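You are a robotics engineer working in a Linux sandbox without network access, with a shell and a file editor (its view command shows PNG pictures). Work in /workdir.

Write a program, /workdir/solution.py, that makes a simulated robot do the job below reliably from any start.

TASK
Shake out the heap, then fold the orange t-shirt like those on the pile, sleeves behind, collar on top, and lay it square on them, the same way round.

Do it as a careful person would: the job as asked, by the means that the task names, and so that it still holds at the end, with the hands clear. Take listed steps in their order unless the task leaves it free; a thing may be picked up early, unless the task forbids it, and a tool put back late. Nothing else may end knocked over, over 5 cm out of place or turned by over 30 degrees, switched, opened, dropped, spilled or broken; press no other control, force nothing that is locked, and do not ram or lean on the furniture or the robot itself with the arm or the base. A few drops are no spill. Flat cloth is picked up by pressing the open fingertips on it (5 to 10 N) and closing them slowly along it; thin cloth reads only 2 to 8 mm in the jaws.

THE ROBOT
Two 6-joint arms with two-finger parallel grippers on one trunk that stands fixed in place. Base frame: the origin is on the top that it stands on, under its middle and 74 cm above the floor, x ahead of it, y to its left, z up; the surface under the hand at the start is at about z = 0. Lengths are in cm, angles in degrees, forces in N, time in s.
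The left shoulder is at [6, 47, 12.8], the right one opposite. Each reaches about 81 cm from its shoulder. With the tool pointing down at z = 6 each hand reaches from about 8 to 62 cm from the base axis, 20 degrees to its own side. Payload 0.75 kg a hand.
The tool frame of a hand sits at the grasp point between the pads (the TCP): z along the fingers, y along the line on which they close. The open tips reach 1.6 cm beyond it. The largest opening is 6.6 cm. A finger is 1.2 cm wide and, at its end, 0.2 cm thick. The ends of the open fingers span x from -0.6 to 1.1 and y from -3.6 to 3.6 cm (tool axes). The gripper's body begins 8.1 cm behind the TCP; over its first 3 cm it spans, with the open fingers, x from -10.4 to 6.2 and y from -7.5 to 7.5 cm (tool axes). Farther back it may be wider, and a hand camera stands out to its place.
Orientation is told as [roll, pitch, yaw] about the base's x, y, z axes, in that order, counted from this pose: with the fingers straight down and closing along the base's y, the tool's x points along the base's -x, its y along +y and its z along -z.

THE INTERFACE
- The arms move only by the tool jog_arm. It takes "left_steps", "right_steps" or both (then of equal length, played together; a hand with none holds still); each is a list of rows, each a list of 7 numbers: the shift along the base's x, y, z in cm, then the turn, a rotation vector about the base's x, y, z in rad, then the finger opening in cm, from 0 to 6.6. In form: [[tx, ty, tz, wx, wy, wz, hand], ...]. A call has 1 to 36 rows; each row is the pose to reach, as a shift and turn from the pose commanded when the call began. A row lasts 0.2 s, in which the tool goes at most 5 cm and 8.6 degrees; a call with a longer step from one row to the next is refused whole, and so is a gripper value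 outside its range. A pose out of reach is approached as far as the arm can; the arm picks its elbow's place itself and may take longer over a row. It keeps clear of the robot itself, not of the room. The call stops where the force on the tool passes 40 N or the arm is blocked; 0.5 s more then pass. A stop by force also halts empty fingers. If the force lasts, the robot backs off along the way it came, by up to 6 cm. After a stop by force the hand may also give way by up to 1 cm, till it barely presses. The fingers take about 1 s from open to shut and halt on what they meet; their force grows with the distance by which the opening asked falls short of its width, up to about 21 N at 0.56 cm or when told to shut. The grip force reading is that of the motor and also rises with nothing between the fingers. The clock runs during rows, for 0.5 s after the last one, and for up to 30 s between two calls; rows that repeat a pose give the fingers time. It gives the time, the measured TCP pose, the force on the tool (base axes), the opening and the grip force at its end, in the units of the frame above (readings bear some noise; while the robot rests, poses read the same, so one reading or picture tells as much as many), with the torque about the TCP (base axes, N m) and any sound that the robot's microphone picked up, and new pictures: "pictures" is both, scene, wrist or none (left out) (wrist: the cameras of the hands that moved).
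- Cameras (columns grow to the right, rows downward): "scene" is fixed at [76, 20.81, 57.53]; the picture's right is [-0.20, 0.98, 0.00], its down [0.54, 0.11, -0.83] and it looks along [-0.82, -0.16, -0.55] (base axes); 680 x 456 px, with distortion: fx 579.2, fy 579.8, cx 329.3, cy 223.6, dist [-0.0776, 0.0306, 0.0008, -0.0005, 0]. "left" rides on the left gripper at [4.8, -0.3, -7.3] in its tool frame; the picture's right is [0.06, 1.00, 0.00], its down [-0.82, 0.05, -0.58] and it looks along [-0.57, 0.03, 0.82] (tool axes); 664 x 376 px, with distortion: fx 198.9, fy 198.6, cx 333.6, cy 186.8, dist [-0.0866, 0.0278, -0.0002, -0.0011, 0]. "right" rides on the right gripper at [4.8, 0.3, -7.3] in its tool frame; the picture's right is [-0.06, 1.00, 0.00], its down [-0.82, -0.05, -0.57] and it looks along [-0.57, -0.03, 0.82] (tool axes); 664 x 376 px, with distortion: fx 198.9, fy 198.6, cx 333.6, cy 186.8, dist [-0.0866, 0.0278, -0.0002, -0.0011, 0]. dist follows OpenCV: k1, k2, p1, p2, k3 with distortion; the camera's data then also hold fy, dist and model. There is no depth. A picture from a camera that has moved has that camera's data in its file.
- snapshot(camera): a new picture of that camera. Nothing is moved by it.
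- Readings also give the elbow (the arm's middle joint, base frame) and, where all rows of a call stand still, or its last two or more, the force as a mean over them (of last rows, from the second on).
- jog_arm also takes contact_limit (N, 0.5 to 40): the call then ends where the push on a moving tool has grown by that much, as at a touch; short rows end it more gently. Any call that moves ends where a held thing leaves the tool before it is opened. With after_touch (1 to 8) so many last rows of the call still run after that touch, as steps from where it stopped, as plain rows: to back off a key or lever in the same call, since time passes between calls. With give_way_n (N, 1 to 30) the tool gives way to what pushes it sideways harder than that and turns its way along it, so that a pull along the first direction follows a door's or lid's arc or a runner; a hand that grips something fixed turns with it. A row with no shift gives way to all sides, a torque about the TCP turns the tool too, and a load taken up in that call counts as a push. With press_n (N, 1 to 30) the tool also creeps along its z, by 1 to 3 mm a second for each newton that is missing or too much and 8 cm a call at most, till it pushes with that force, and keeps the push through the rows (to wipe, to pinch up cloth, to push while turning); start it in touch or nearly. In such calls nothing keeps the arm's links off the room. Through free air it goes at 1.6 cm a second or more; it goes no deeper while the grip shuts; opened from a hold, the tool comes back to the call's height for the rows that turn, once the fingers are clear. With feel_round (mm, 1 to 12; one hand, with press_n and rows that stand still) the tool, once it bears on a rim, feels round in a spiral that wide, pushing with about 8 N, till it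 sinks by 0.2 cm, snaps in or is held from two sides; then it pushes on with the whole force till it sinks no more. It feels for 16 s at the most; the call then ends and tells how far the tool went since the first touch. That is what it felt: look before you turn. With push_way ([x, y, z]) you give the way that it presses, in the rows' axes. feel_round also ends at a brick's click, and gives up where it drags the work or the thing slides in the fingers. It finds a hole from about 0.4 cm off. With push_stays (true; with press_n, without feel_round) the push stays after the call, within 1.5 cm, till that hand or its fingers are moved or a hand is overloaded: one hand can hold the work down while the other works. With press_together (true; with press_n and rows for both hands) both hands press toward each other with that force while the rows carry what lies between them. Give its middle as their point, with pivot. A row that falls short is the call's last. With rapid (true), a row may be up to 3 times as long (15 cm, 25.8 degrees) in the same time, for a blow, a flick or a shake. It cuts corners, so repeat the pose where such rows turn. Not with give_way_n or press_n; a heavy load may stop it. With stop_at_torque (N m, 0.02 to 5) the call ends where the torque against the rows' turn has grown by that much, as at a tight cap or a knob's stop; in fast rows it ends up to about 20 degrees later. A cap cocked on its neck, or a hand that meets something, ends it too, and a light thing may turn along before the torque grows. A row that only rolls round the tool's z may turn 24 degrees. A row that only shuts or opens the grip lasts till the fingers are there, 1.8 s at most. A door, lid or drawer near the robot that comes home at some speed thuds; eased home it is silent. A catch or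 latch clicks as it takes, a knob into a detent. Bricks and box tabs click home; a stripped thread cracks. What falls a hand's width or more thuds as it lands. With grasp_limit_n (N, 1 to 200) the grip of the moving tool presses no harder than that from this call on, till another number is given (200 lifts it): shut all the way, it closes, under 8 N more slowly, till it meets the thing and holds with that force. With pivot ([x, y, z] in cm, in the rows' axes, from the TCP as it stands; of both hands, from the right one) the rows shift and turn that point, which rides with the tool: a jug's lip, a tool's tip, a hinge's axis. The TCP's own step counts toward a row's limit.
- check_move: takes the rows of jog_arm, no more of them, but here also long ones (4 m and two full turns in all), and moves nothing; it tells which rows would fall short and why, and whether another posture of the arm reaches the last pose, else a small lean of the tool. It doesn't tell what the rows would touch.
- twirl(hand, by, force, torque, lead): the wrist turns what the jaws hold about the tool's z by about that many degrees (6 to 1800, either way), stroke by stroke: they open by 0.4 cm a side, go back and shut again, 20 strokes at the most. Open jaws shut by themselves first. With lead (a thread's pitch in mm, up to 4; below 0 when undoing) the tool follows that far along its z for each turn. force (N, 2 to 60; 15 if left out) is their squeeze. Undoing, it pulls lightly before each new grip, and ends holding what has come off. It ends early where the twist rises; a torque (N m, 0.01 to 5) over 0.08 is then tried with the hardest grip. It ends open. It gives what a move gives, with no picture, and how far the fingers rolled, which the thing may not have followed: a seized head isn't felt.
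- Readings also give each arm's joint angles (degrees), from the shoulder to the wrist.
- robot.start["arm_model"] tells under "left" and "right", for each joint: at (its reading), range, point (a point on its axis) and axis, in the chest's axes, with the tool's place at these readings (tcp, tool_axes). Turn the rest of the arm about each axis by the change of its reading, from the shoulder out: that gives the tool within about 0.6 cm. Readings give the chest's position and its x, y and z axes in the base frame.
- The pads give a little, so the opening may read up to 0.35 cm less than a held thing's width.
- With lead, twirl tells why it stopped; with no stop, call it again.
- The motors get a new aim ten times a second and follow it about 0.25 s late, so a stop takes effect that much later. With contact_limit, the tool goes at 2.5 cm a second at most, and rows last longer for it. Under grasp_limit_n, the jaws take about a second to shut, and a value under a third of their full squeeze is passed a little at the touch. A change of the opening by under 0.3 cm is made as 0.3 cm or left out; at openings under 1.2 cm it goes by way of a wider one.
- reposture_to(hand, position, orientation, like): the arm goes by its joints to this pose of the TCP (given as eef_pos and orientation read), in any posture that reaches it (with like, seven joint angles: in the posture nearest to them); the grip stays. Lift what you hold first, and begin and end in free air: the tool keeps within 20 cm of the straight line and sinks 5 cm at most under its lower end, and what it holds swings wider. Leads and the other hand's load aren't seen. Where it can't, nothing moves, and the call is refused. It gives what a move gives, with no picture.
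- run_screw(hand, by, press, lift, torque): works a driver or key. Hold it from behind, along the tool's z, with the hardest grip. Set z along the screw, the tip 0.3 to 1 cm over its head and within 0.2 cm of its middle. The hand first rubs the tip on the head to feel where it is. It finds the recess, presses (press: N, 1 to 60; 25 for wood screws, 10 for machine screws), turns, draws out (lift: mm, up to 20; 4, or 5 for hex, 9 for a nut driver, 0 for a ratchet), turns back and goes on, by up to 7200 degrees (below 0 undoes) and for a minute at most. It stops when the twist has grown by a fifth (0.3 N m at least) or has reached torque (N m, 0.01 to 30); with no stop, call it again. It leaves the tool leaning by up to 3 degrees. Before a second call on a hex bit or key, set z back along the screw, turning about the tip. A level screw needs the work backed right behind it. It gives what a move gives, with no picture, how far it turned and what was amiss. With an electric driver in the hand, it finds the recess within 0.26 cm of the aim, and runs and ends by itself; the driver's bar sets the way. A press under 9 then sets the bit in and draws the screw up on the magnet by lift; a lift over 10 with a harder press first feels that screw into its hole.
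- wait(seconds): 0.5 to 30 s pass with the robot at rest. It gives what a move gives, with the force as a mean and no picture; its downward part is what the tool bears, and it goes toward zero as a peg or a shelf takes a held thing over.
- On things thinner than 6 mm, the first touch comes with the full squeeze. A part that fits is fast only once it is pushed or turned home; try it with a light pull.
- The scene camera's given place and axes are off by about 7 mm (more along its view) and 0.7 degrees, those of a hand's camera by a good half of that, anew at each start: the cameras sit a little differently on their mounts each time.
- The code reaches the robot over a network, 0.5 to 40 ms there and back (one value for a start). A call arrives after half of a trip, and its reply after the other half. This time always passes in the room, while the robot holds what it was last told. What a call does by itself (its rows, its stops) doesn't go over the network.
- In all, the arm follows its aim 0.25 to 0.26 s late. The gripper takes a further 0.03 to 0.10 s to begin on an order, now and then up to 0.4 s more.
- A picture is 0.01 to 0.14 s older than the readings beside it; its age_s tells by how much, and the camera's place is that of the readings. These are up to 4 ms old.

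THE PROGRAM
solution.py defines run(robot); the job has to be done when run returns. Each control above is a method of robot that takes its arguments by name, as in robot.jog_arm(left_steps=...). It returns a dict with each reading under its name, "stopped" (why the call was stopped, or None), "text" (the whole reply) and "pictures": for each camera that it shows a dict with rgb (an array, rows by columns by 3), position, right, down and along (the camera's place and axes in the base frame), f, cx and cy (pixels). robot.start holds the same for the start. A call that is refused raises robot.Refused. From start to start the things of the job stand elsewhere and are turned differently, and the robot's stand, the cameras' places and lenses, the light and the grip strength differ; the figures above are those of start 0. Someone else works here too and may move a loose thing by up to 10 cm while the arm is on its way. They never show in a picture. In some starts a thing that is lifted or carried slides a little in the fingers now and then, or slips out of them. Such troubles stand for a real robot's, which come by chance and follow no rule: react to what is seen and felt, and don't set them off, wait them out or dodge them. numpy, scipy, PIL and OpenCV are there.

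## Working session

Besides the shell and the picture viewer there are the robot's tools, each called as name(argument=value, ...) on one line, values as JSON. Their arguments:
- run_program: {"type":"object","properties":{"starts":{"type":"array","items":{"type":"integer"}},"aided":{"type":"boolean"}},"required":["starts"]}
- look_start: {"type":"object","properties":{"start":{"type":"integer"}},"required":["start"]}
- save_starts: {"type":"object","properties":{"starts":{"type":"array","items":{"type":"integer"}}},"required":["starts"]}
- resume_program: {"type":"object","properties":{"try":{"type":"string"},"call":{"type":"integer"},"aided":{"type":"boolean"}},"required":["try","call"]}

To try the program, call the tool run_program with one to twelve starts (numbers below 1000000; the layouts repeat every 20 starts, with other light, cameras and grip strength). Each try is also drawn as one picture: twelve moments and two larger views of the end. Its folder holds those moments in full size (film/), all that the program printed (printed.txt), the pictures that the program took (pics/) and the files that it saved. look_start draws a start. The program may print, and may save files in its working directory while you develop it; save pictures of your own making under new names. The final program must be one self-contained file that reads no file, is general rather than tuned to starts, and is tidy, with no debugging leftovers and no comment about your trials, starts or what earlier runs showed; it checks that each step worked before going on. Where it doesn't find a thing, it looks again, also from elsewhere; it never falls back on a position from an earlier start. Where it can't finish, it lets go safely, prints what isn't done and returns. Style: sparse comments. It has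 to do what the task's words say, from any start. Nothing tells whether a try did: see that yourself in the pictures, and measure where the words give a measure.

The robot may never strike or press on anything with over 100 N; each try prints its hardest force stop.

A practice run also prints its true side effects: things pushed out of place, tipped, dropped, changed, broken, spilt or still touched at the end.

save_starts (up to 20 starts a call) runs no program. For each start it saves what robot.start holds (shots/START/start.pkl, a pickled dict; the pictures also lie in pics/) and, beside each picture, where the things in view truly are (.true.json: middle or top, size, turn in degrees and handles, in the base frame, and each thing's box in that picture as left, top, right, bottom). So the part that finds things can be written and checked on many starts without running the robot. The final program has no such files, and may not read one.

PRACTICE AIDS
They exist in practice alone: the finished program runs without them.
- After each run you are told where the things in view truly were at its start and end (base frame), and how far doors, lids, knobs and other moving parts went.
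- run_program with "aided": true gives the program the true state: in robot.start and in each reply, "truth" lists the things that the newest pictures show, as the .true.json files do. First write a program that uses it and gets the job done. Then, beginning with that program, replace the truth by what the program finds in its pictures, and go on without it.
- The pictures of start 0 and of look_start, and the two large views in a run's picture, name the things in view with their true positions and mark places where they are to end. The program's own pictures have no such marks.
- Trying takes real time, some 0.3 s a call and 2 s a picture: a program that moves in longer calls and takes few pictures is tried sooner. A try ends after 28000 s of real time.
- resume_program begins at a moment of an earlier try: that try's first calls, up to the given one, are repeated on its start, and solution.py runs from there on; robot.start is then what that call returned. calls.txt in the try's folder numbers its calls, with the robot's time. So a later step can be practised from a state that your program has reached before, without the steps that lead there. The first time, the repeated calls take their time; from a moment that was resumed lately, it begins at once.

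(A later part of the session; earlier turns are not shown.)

run_program(starts=[0,1,3,5,10,11,14,15,16,17,18,19], aided=true)

```text
start 0: the program ran to its end; ended at 633 s after 226 calls; force stops 0; side effects: none; picture: runs/034_start0/film.png
truly, at the start (base frame, cm): orange t-shirt middle [29.5, 8.0, 3.2], its own corners (two of the hem, then the upper outer ends) [[22.5, 7.8, 0.2], [28.6, 7.9, 0.2], [32.5, -1.6, 0.1], [23.8, 16.0, 0.5]], the middle of its top edge [37.9, 8.2, 0.3], 19% lying open; folded orange t-shirt middle [34.8, 32.9, 3.1], turned -85.0 degrees; trailer nozzle middle [35.0, -28.8, 1.7], turned -90.0 degrees; folded orange t-shirt middle [35.0, 32.3, 1.0], turned -88.0 degrees; nozzle cap middle [30.2, -28.8, 1.0], turned -90.0 degrees; trailer lid middle [40.8, -28.8, 1.3], turned -90.0 degrees; slip trailer bottle middle [48.5, -28.8, 4.2], turned -90.0 degrees
truly, at the end (base frame, cm): orange t-shirt middle [37.0, -5.4, 0.8], its own corners (two of the hem, then the upper outer ends) [[52.2, 12.3, 0.2], [61.8, -11.8, 0.2], [36.5, -14.0, 0.2], [18.4, 9.0, 0.1]], the middle of its top edge [20.1, -13.6, 0.2], 73% lying open; folded orange t-shirt middle [34.8, 32.9, 3.1], turned -85.0 degrees; folded orange t-shirt middle [35.0, 32.3, 1.0], turned -88.0 degrees; nozzle cap middle [30.2, -28.8, 1.0], turned -90.0 degrees; trailer nozzle middle [35.0, -28.8, 1.7], turned -90.0 degrees; purple towel middle [40.4, -45.8, 2.4], its own corners [[32.3, -47.5, 0.7], [42.9, -38.2, 0.8], [54.0, -48.1, 0.7], [34.3, -56.0, 1.0]], 30% lying open; trailer lid middle [40.8, -28.8, 1.3], turned -90.0 degrees; teal tray middle [42.0, -46.5, 2.0], turned 0.0 degrees; slip trailer bottle middle [48.5, -28.8, 4.2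], turned -90.0 degrees
Not done: the shirt is not folded and laid square on the pile (the shirt could not be spread out flat).

start 1: the program ran to its end; ended at 625 s after 220 calls; force stops 0; side effects: none; picture: runs/034_start1/film.png
truly, at the start (base frame, cm): orange t-shirt middle [23.5, 7.0, 3.2], its own corners (two of the hem, then the upper outer ends) [[30.5, 7.2, 0.2], [24.4, 7.1, 0.2], [20.5, 16.6, 0.1], [29.2, -1.1, 0.5]], the middle of its top edge [15.1, 6.8, 0.3], 19% lying open; slip trailer bottle middle [43.5, -28.8, 4.2], turned -90.0 degrees; trailer lid middle [35.8, -28.8, 1.3], turned -90.0 degrees; trailer nozzle middle [30.0, -28.8, 1.7], turned -90.0 degrees; nozzle cap middle [25.2, -28.8, 1.0], turned -90.0 degrees; folded orange t-shirt middle [29.5, 39.7, 3.1], turned -104.0 degrees; folded orange t-shirt middle [29.1, 38.7, 1.0], turned -106.0 degrees
truly, at the end (base frame, cm): orange t-shirt middle [32.8, -0.2, 0.6], its own corners (two of the hem, then the upper outer ends) [[13.8, -15.3, 0.6], [13.0, 14.3, 2.1], [45.2, 19.0, 1.9], [45.0, -13.8, 1.0]], the middle of its top edge [52.5, 0.3, 0.4], 83% lying open; folded orange t-shirt middle [29.5, 39.7, 3.1], turned -104.0 degrees; folded orange t-shirt middle [29.1, 38.7, 1.0], turned -106.0 degrees; trailer nozzle middle [30.0, -28.8, 1.7], turned -90.0 degrees; nozzle cap middle [25.2, -28.8, 1.0], turned -90.0 degrees; purple towel middle [35.4, -45.8, 2.4], its own corners [[27.3, -47.5, 0.7], [37.9, -38.2, 0.8], [49.0, -48.1, 0.7], [29.3, -56.0, 1.0]], 30% lying open; trailer lid middle [35.8, -28.8, 1.3], turned -90.0 degrees; slip trailer bottle middle [43.5, -28.8, 4.2], turned -90.0 degrees; teal tray middle [37.0, -46.5, 2.0],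 turned 0.0 degrees; shirt basket middle [57.3, 46.8, 3.0], turned -86.0 degrees
truly, parts that move: clay scale tare button slides from 0 (shut) to 2 (open) mm: -0 at the start, -0 to -0 on the way, -0 at the end
Not done: the shirt is not folded and laid square on the pile (the shirt could not be spread out flat).

start 3: the program ran to its end; ended at 364 s after 158 calls; force stops 0; side effects: none; picture: runs/034_start3/film.png
truly, at the start (base frame, cm): orange t-shirt middle [28.8, -0.8, 3.2], its own corners (two of the hem, then the upper outer ends) [[29.7, 2.5, 0.1], [31.0, -3.3, 0.2], [30.9, -12.8, 0.1], [23.6, 3.8, 0.1]], the middle of its top edge [29.8, -2.5, 5.5], 19% lying open; folded orange t-shirt middle [32.7, 32.8, 3.1], turned -96.0 degrees; folded orange t-shirt middle [32.5, 31.4, 1.0], turned -99.0 degrees; nozzle cap middle [30.2, -38.8, 1.0], turned -90.0 degrees; trailer nozzle middle [35.0, -38.8, 1.7], turned -90.0 degrees; trailer lid middle [40.8, -38.8, 1.3], turned -90.0 degrees; slip trailer bottle middle [48.5, -38.8, 4.2], turned -90.0 degrees; shirt basket middle [61.6, 35.9, 3.0], turned -87.0 degrees
truly, at the end (base frame, cm): orange t-shirt middle [35.2, -0.8, 1.3], its own corners (two of the hem, then the upper outer ends) [[58.1, -6.8, 1.1], [35.7, -10.4, 0.2], [17.7, 7.3, 2.1], [48.3, -8.1, 0.1]], the middle of its top edge [27.8, 4.5, 0.2], 36% lying open; folded orange t-shirt middle [32.7, 32.8, 3.1], turned -96.0 degrees; folded orange t-shirt middle [32.5, 31.4, 1.0], turned -99.0 degrees; nozzle cap middle [30.2, -38.8, 1.0], turned -90.0 degrees; trailer nozzle middle [35.0, -38.8, 1.7], turned -90.0 degrees; trailer lid middle [40.8, -38.8, 1.3], turned -90.0 degrees; slip trailer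 bottle middle [48.5, -38.8, 4.2], turned -90.0 degrees; purple towel middle [40.4, -55.8, 2.4], its own corners [[32.3, -57.5, 0.7], [42.9, -48.2, 0.8], [54.0, -58.1, 0.7], [34.3, -66.0, 1.0]], 30% lying open; teal tray middle [42.0, -56.5, 2.0], turned 0.0 degrees; shirt basket middle [61.6, 35.9, 3.0], turned -87.0 degrees
Not done: the shirt is not folded and laid square on the pile (a pose is out of reach).

start 5: the program ran to its end; ended at 533 s after 190 calls; force stops 0; side effects: none; picture: runs/034_start5/film.png
truly, at the start (base frame, cm): orange t-shirt middle [29.2, 5.8, 3.2], its own corners (two of the hem, then the upper outer ends) [[28.3, 2.5, 0.1], [27.0, 8.3, 0.2], [27.1, 17.8, 0.1], [34.4, 1.2, 0.1]], the middle of its top edge [28.2, 7.5, 5.5], 19% lying open; folded orange t-shirt middle [32.6, 45.7, 3.1], turned -79.0 degrees; folded orange t-shirt middle [32.8, 45.5, 1.0], turned -81.0 degrees; nozzle cap middle [30.2, -28.8, 1.0], turned -90.0 degrees; trailer nozzle middle [35.0, -28.8, 1.7], turned -90.0 degrees; trailer lid middle [40.8, -28.8, 1.3], turned -90.0 degrees; slip trailer bottle middle [48.5, -28.8, 4.2], turned -90.0 degrees; shirt basket middle [61.8, 43.5, 3.0], turned -91.0 degrees
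truly, at the end (base frame, cm): orange t-shirt middle [27.8, 45.8, 5.7], its own corners (two of the hem, then the upper outer ends) [[34.3, 51.0, 5.1], [33.5, 43.0, 5.0], [33.9, 45.7, 4.6], [32.5, 43.9, 4.8]], the middle of its top edge [40.9, 47.3, 4.3], 28% lying open; folded orange t-shirt middle [31.1, 45.6, 3.1], turned -79.0 degrees; nozzle cap middle [30.2, -28.8, 1.0], turned -90.0 degrees; folded orange t-shirt middle [31.2, 46.2, 1.0], turned -79.0 degrees; trailer nozzle middle [35.0, -28.8, 1.7], turned -90.0 degrees; purple towel middle [40.4, -45.8, 2.4], its own corners [[32.3, -47.5, 0.7], [42.9, -38.2, 0.8], [54.0, -48.1, 0.7], [34.3, -56.0, 1.0]], 30% lying open; trailer lid middle [40.8, -28.8, 1.3], turned -90.0 degrees; teal tray middle [42.0, -46.5, 2.0], turned 0.0 degrees; slip trailer bottle middle [48.5, -28.8, 4.2], turned -90.0 degrees; shirt basket middle [61.8, 43.5, 3.0], turned -91.0 degrees

start 10: the program ran to its end; ended at 640 s after 207 calls; force stops 0; side effects: none; picture: runs/034_start10/film.png
truly, at the start (base frame, cm): orange t-shirt middle [29.2, -4.2, 3.2], its own corners (two of the hem, then the upper outer ends) [[28.3, -7.5, 0.1], [27.0, -1.7, 0.2], [27.1, 7.8, 0.1], [34.4, -8.8, 0.1]], the middle of its top edge [28.2, -2.5, 5.5], 19% lying open; nozzle cap middle [30.2, -38.8, 1.0], turned -90.0 degrees; trailer nozzle middle [35.0, -38.8, 1.7], turned -90.0 degrees; trailer lid middle [40.8, -38.8, 1.3], turned -90.0 degrees; folded orange t-shirt middle [34.6, 35.4, 3.1], turned -83.0 degrees; folded orange t-shirt middle [34.8, 35.0, 1.0], turned -86.0 degrees; slip trailer bottle middle [48.5, -38.8, 4.2], turned -90.0 degrees
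truly, at the end (base frame, cm): orange t-shirt middle [36.8, -2.1, 1.5], its own corners (two of the hem, then the upper outer ends) [[35.4, -2.6, 0.4], [52.4, -11.7, 2.2], [51.9, -6.9, 0.1], [16.5, 6.5, 2.7]], the middle of its top edge [31.8, -1.8, 0.2], 45% lying open; folded orange t-shirt middle [34.6, 35.4, 3.1], turned -83.0 degrees; folded orange t-shirt middle [34.8, 35.0, 1.0], turned -86.0 degrees; nozzle cap middle [30.2, -38.8, 1.0], turned -90.0 degrees; trailer nozzle middle [35.0, -38.8, 1.7], turned -90.0 degrees; trailer lid middle [40.8, -38.8, 1.3], turned -90.0 degrees; slip trailer bottle middle [48.5, -38.8, 4.2], turned -90.0 degrees; purple towel middle [40.4, -55.8, 2.4], its own corners [[32.3, -57.5, 0.7], [42.9, -48.2, 0.8], [54.0, -58.1, 0.7], [34.3, -66.0, 1.0]], 30% lying open; teal tray middle [42.0, -56.5, 2.0], turned 0.0 degrees; shirt basket middle [61.6, 37.3, 3.0], turned -87.0 degrees
Not done: the shirt is not folded and laid square on the pile (the shirt could not be spread out flat).

start 11: the program ran to its end; ended at 635 s after 219 calls; force stops 0; side effects: none; picture: runs/034_start11/film.png
truly, at the start (base frame, cm): orange t-shirt middle [29.2, -4.2, 3.2], its own corners (two of the hem, then the upper outer ends) [[28.3, -7.5, 0.1], [27.0, -1.7, 0.2], [27.1, 7.8, 0.1], [34.4, -8.8, 0.1]], the middle of its top edge [28.2, -2.5, 5.5], 19% lying open; nozzle cap middle [30.2, -38.8, 1.0], turned -90.0 degrees; trailer nozzle middle [35.0, -38.8, 1.7], turned -90.0 degrees; trailer lid middle [40.8, -38.8, 1.3], turned -90.0 degrees; folded orange t-shirt middle [30.9, 35.6, 3.1], turned -85.0 degrees; folded orange t-shirt middle [31.1, 35.0, 1.0], turned -88.0 degrees; slip trailer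 bottle middle [48.5, -38.8, 4.2], turned -90.0 degrees
truly, at the end (base frame, cm): orange t-shirt middle [34.5, -3.8, 1.0], its own corners (two of the hem, then the upper outer ends) [[53.5, -1.5, 1.5], [39.5, -11.4, 0.7], [21.9, -15.7, 1.0], [40.8, 14.7, 1.2]], the middle of its top edge [20.0, 5.5, 0.2], 62% lying open; folded orange t-shirt middle [30.9, 35.6, 3.1], turned -85.0 degrees; nozzle cap middle [30.2, -38.8, 1.0], turned -90.0 degrees; folded orange t-shirt middle [31.1, 35.0, 1.0], turned -88.0 degrees; trailer nozzle middle [35.0, -38.8, 1.7], turned -90.0 degrees; trailer lid middle [40.8, -38.8, 1.3], turned -90.0 degrees; slip trailer bottle middle [48.5, -38.8, 4.2], turned -90.0 degrees; purple towel middle [40.4, -55.8, 2.4], its own corners [[32.3, -57.5, 0.7], [42.9, -48.2, 0.8], [54.0, -58.1, 0.7], [34.3, -66.0, 1.0]], 30% lying open; teal tray middle [42.0, -56.5, 2.0], turned 0.0 degrees; shirt basket middle [63.1, 34.9, 3.0], turned -81.0 degrees
Not done: the shirt is not folded and laid square on the pile (the shirt could not be spread out flat).

start 14: the program ran to its end; ended at 633 s after 249 calls; force stops 0; side effects: none; picture: runs/034_start14/film.png
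truly, at the start (base frame, cm): orange t-shirt middle [29.5, -2.0, 3.2], its own corners (two of the hem, then the upper outer ends) [[22.5, -2.2, 0.2], [28.6, -2.1, 0.2], [32.5, -11.6, 0.1], [23.8, 6.0, 0.5]], the middle of its top edge [37.9, -1.8, 0.3], 19% lying open; trailer nozzle middle [35.0, -38.8, 1.7], turned -90.0 degrees; nozzle cap middle [30.2, -38.8, 1.0], turned -90.0 degrees; trailer lid middle [40.8, -38.8, 1.3], turned -90.0 degrees; slip trailer bottle middle [48.5, -38.8, 4.2], turned -90.0 degrees; folded orange t-shirt middle [30.5, 36.8, 3.1], turned -88.0 degrees; folded orange t-shirt middle [30.4, 36.0, 1.0], turned -91.0 degrees; purple towel middle [40.5, -55.8, 2.4], its own corners [[32.3, -57.4, 0.7], [42.9, -48.2, 0.8], [54.0, -58.1, 0.7], [34.3, -66.0, 1.0]], 30% lying open; teal tray middle [42.0, -56.5, 2.0], turned 0.0 degrees; shirt basket middle [62.5, 35.2, 3.0], turned -98.0 degrees
truly, at the end (base frame, cm): orange t-shirt middle [42.0, -5.3, 2.2], its own corners (two of the hem, then the upper outer ends) [[47.9, 13.6, 1.4], [47.6, 1.6, 5.8], [26.1, -21.7, 0.7], [46.8, -0.7, 0.4]], the middle of its top edge [36.4, -16.4, 0.2], 27% lying open; folded orange t-shirt middle [30.5, 36.8, 3.1], turned -88.0 degrees; nozzle cap middle [30.2, -38.8, 1.0], turned -90.0 degrees; trailer nozzle middle [35.0, -38.8, 1.7], turned -90.0 degrees; folded orange t-shirt middle [30.4, 36.0, 1.0], turned -91.0 degrees; trailer lid middle [40.8, -38.8, 1.3], turned -90.0 degrees; slip trailer bottle middle [48.5, -38.8, 4.2], turned -90.0 degrees; purple towel middle [40.5, -55.8, 2.4], its own corners [[32.3, -57.4, 0.7], [42.9, -48.2, 0.8], [54.0, -58.1, 0.7], [34.3, -66.0, 1.0]], 30% lying open; teal tray middle [42.0, -56.5,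 2.0], turned 0.0 degrees; shirt basket middle [62.5, 35.2, 3.0], turned -98.0 degrees
Not done: the shirt is not folded and laid square on the pile (a pose is out of reach).

start 15: the program ran to its end; ended at 638 s after 227 calls; force stops 0; side effects: none; picture: runs/034_start15/film.png
truly, at the start (base frame, cm): orange t-shirt middle [29.2, -4.2, 3.2], its own corners (two of the hem, then the upper outer ends) [[28.3, -7.5, 0.1], [27.0, -1.7, 0.2], [27.1, 7.8, 0.1], [34.4, -8.8, 0.1]], the middle of its top edge [28.2, -2.5, 5.5], 19% lying open; slip trailer bottle middle [48.5, -38.8, 4.2], turned -90.0 degrees; trailer lid middle [40.8, -38.8, 1.3], turned -90.0 degrees; trailer nozzle middle [35.0, -38.8, 1.7], turned -90.0 degrees; nozzle cap middle [30.2, -38.8, 1.0], turned -90.0 degrees; folded orange t-shirt middle [35.2, 30.2, 3.1], turned -92.0 degrees; folded orange t-shirt middle [35.0, 29.1, 1.0], turned -94.0 degrees; purple towel middle [40.4, -55.8, 2.4], its own corners [[32.3, -57.5, 0.7], [42.9, -48.2, 0.8], [54.0, -58.1, 0.7], [34.3, -66.0, 1.0]], 30% lying open; teal tray middle [42.0, -56.5, 2.0], turned 0.0 degrees
truly, at the end (base frame, cm): orange t-shirt middle [33.4, -6.9, 1.0], its own corners (two of the hem, then the upper outer ends) [[31.4, 7.8, 1.6], [30.4, 10.0, 0.2], [54.6, 0.0, 0.6], [17.6, -22.2, 1.5]], the middle of its top edge [40.9, -21.8, 0.2], 68% lying open; folded orange t-shirt middle [35.2, 30.2, 3.1], turned -92.0 degrees; nozzle cap middle [30.2, -38.8, 1.0], turned -90.0 degrees; trailer nozzle middle [35.0, -38.8, 1.7], turned -90.0 degrees; folded orange t-shirt middle [35.0, 29.1, 1.0], turned -94.0 degrees; trailer lid middle [40.8, -38.8, 1.3], turned -90.0 degrees; slip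 trailer bottle middle [48.5, -38.8, 4.2], turned -90.0 degrees; purple towel middle [40.4, -55.8, 2.4], its own corners [[32.3, -57.5, 0.7], [42.9, -48.2, 0.8], [54.0, -58.1, 0.7], [34.3, -66.0, 1.0]], 30% lying open; teal tray middle [42.0, -56.5, 2.0], turned 0.0 degrees; shirt basket middle [62.5, 36.6, 3.0], turned -93.0 degrees
Not done: the shirt is not folded and laid square on the pile (the shirt could not be spread out flat).

start 16: the program ran to its end; ended at 645 s after 224 calls; force stops 0; side effects: none; picture: runs/034_start16/film.png
truly, at the start (base frame, cm): orange t-shirt middle [29.5, -2.0, 3.2], its own corners (two of the hem, then the upper outer ends) [[22.5, -2.2, 0.2], [28.6, -2.1, 0.2], [32.5, -11.6, 0.1], [23.8, 6.0, 0.5]], the middle of its top edge [37.9, -1.8, 0.3], 19% lying open; folded orange t-shirt middle [31.9, 29.7, 3.1], turned -75.0 degrees; folded orange t-shirt middle [32.2, 29.5, 1.0], turned -78.0 degrees; nozzle cap middle [30.2, -38.8, 1.0], turned -90.0 degrees; trailer nozzle middle [35.0, -38.8, 1.7], turned -90.0 degrees; trailer lid middle [40.8, -38.8, 1.3], turned -90.0 degrees; slip trailer bottle middle [48.5, -38.8, 4.2], turned -90.0 degrees
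truly, at the end (base frame, cm): orange t-shirt middle [33.9, -6.0, 0.5], its own corners (two of the hem, then the upper outer ends) [[14.8, -24.3, 1.1], [43.6, -29.6, 0.8], [59.7, -0.9, 0.5], [20.1, 5.6, 1.5]], the middle of its top edge [38.2, 13.1, 0.5], 91% lying open; folded orange t-shirt middle [31.9, 29.7, 3.1], turned -75.0 degrees; nozzle cap middle [30.2, -38.8, 1.0], turned -90.0 degrees; trailer nozzle middle [35.0, -38.8, 1.7], turned -90.0 degrees; folded orange t-shirt middle [32.2, 29.5, 1.0], turned -78.0 degrees; trailer lid middle [40.8, -38.8, 1.3], turned -90.0 degrees; purple towel middle [40.4, -55.8, 2.4], its own corners [[32.3, -57.5, 0.7], [42.9, -48.2, 0.8], [54.0, -58.1, 0.7], [34.3, -66.0, 1.0]], 30% lying open; slip trailer bottle middle [48.5, -38.8, 4.2], turned -90.0 degrees; teal tray middle [42.0, -56.5, 2.0], turned 0.0 degrees
Not done: the shirt is not folded and laid square on the pile (the jaws catch no cloth).

start 17: the program ran to its end; ended at 635 s after 220 calls; force stops 0; side effects: none; picture: runs/034_start17/film.png
truly, at the start (base frame, cm): orange t-shirt middle [29.2, -4.2, 3.2], its own corners (two of the hem, then the upper outer ends) [[28.3, -7.5, 0.1], [27.0, -1.7, 0.2], [27.1, 7.8, 0.1], [34.4, -8.8, 0.1]], the middle of its top edge [28.2, -2.5, 5.5], 19% lying open; nozzle cap middle [30.2, -38.8, 1.0], turned -90.0 degrees; folded orange t-shirt middle [31.5, 34.9, 3.1], turned -68.0 degrees; trailer nozzle middle [35.0, -38.8, 1.7], turned -90.0 degrees; folded orange t-shirt middle [31.7, 34.2, 1.0], turned -71.0 degrees; trailer lid middle [40.8, -38.8, 1.3], turned -90.0 degrees; slip trailer bottle middle [48.5, -38.8, 4.2], turned -90.0 degrees
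truly, at the end (base frame, cm): orange t-shirt middle [38.0, -3.2, 0.7], its own corners (two of the hem, then the upper outer ends) [[19.2, -15.7, 2.4], [42.7, -22.2, 0.2], [57.9, 1.1, 0.1], [17.4, 9.1, 1.6]], the middle of its top edge [42.2, 14.7, 0.2], 79% lying open; folded orange t-shirt middle [31.5, 34.9, 3.1], turned -68.0 degrees; folded orange t-shirt middle [31.7, 34.2, 1.0], turned -71.0 degrees; nozzle cap middle [30.2, -38.8, 1.0], turned -90.0 degrees; trailer nozzle middle [35.0, -38.8, 1.7], turned -90.0 degrees; trailer lid middle [40.8, -38.8, 1.3], turned -90.0 degrees; slip trailer bottle middle [48.5, -38.8, 4.2], turned -90.0 degrees; purple towel middle [40.4, -55.8, 2.4], its own corners [[32.3, -57.5, 0.7], [42.9, -48.2, 0.8], [54.0, -58.1, 0.7], [34.3, -66.0, 1.0]], 30% lying open; teal tray middle [42.0, -56.5, 2.0], turned 0.0 degrees; shirt basket middle [62.8, 35.3, 3.0], turned -87.0 degrees
Not done: the shirt is not folded and laid square on the pile (the shirt could not be spread out flat).

start 18: the program ran to its end; ended at 627 s after 214 calls; force stops 0; side effects: none; picture: runs/034_start18/film.png
truly, at the start (base frame, cm): orange t-shirt middle [28.8, -0.8, 3.2], its own corners (two of the hem, then the upper outer ends) [[29.7, 2.5, 0.1], [31.0, -3.3, 0.2], [30.9, -12.8, 0.1], [23.6, 3.8, 0.1]], the middle of its top edge [29.8, -2.5, 5.5], 19% lying open; folded orange t-shirt middle [34.8, 28.5, 3.1], turned -79.0 degrees; folded orange t-shirt middle [35.0, 28.3, 1.0], turned -81.0 degrees; nozzle cap middle [30.2, -38.8, 1.0], turned -90.0 degrees; trailer nozzle middle [35.0, -38.8, 1.7], turned -90.0 degrees; trailer lid middle [40.8, -38.8, 1.3], turned -90.0 degrees; slip trailer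 bottle middle [48.5, -38.8, 4.2], turned -90.0 degrees
truly, at the end (base frame, cm): orange t-shirt middle [31.6, 28.8, 5.9], its own corners (two of the hem, then the upper outer ends) [[40.7, 33.4, 4.4], [40.4, 22.9, 5.5], [36.6, 28.6, 6.3], [33.7, 32.8, 6.4]], the middle of its top edge [43.6, 31.8, 4.3], 25% lying open; folded orange t-shirt middle [34.1, 28.5, 3.1], turned -81.0 degrees; nozzle cap middle [30.2, -38.8, 1.0], turned -90.0 degrees; trailer nozzle middle [35.0, -38.8, 1.7], turned -90.0 degrees; folded orange t-shirt middle [34.6, 29.0, 1.0], turned -81.0 degrees; trailer lid middle [40.8, -38.8, 1.3], turned -90.0 degrees; purple towel middle [40.4, -55.8, 2.4], its own corners [[32.3, -57.5, 0.7], [42.9, -48.2, 0.8], [54.0, -58.1, 0.7], [34.3, -66.0, 1.0]], 30% lying open; slip trailer bottle middle [48.5, -38.8, 4.2], turned -90.0 degrees; teal tray middle [42.0, -56.5, 2.0], turned 0.0 degrees; shirt basket middle [62.9, 36.2, 3.0], turned -86.0 degrees

start 19: the program ran to its end; ended at 657 s after 226 calls; force stops 0; side effects: none; picture: runs/034_start19/film.png
truly, at the start (base frame, cm): orange t-shirt middle [29.5, -2.0, 3.2], its own corners (two of the hem, then the upper outer ends) [[22.5, -2.2, 0.2], [28.6, -2.1, 0.2], [32.5, -11.6, 0.1], [23.8, 6.0, 0.5]], the middle of its top edge [37.9, -1.8, 0.3], 19% lying open; nozzle cap middle [30.2, -38.8, 1.0], turned -90.0 degrees; trailer nozzle middle [35.0, -38.8, 1.7], turned -90.0 degrees; folded orange t-shirt middle [33.4, 38.6, 3.1], turned -90.0 degrees; trailer lid middle [40.8, -38.8, 1.3], turned -90.0 degrees; folded orange t-shirt middle [33.3, 37.7, 1.0], turned -92.0 degrees; slip trailer bottle middle [48.5, -38.8, 4.2], turned -90.0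 degrees; shirt basket middle [63.0, 36.2, 3.0], turned -82.0 degrees
truly, at the end (base frame, cm): orange t-shirt middle [32.3, -4.6, 0.8], its own corners (two of the hem, then the upper outer ends) [[14.0, -13.5, 2.0], [11.1, 7.9, 2.1], [42.3, 11.2, 0.1], [40.8, -17.8, 0.5]], the middle of its top edge [52.3, -3.0, 0.2], 81% lying open; folded orange t-shirt middle [33.4, 38.6, 3.1], turned -90.0 degrees; nozzle cap middle [30.2, -38.8, 1.0], turned -90.0 degrees; trailer nozzle middle [35.0, -38.8, 1.7], turned -90.0 degrees; folded orange t-shirt middle [33.3, 37.7, 1.0], turned -92.0 degrees; trailer lid middle [40.8, -38.8, 1.3], turned -90.0 degrees; slip trailer bottle middle [48.5, -38.8, 4.2], turned -90.0 degrees; purple towel middle [40.5, -55.8, 2.4], its own corners [[32.3, -57.4, 0.7], [42.9, -48.2, 0.8], [54.0, -58.1, 0.7], [34.3, -66.0, 1.0]], 30% lying open; teal tray middle [42.0, -56.5, 2.0], turned 0.0 degrees; shirt basket middle [63.0, 36.2, 3.0], turned -82.0 degrees
Not done: the shirt is not folded and laid square on the pile (the shirt could not be spread out flat).
```

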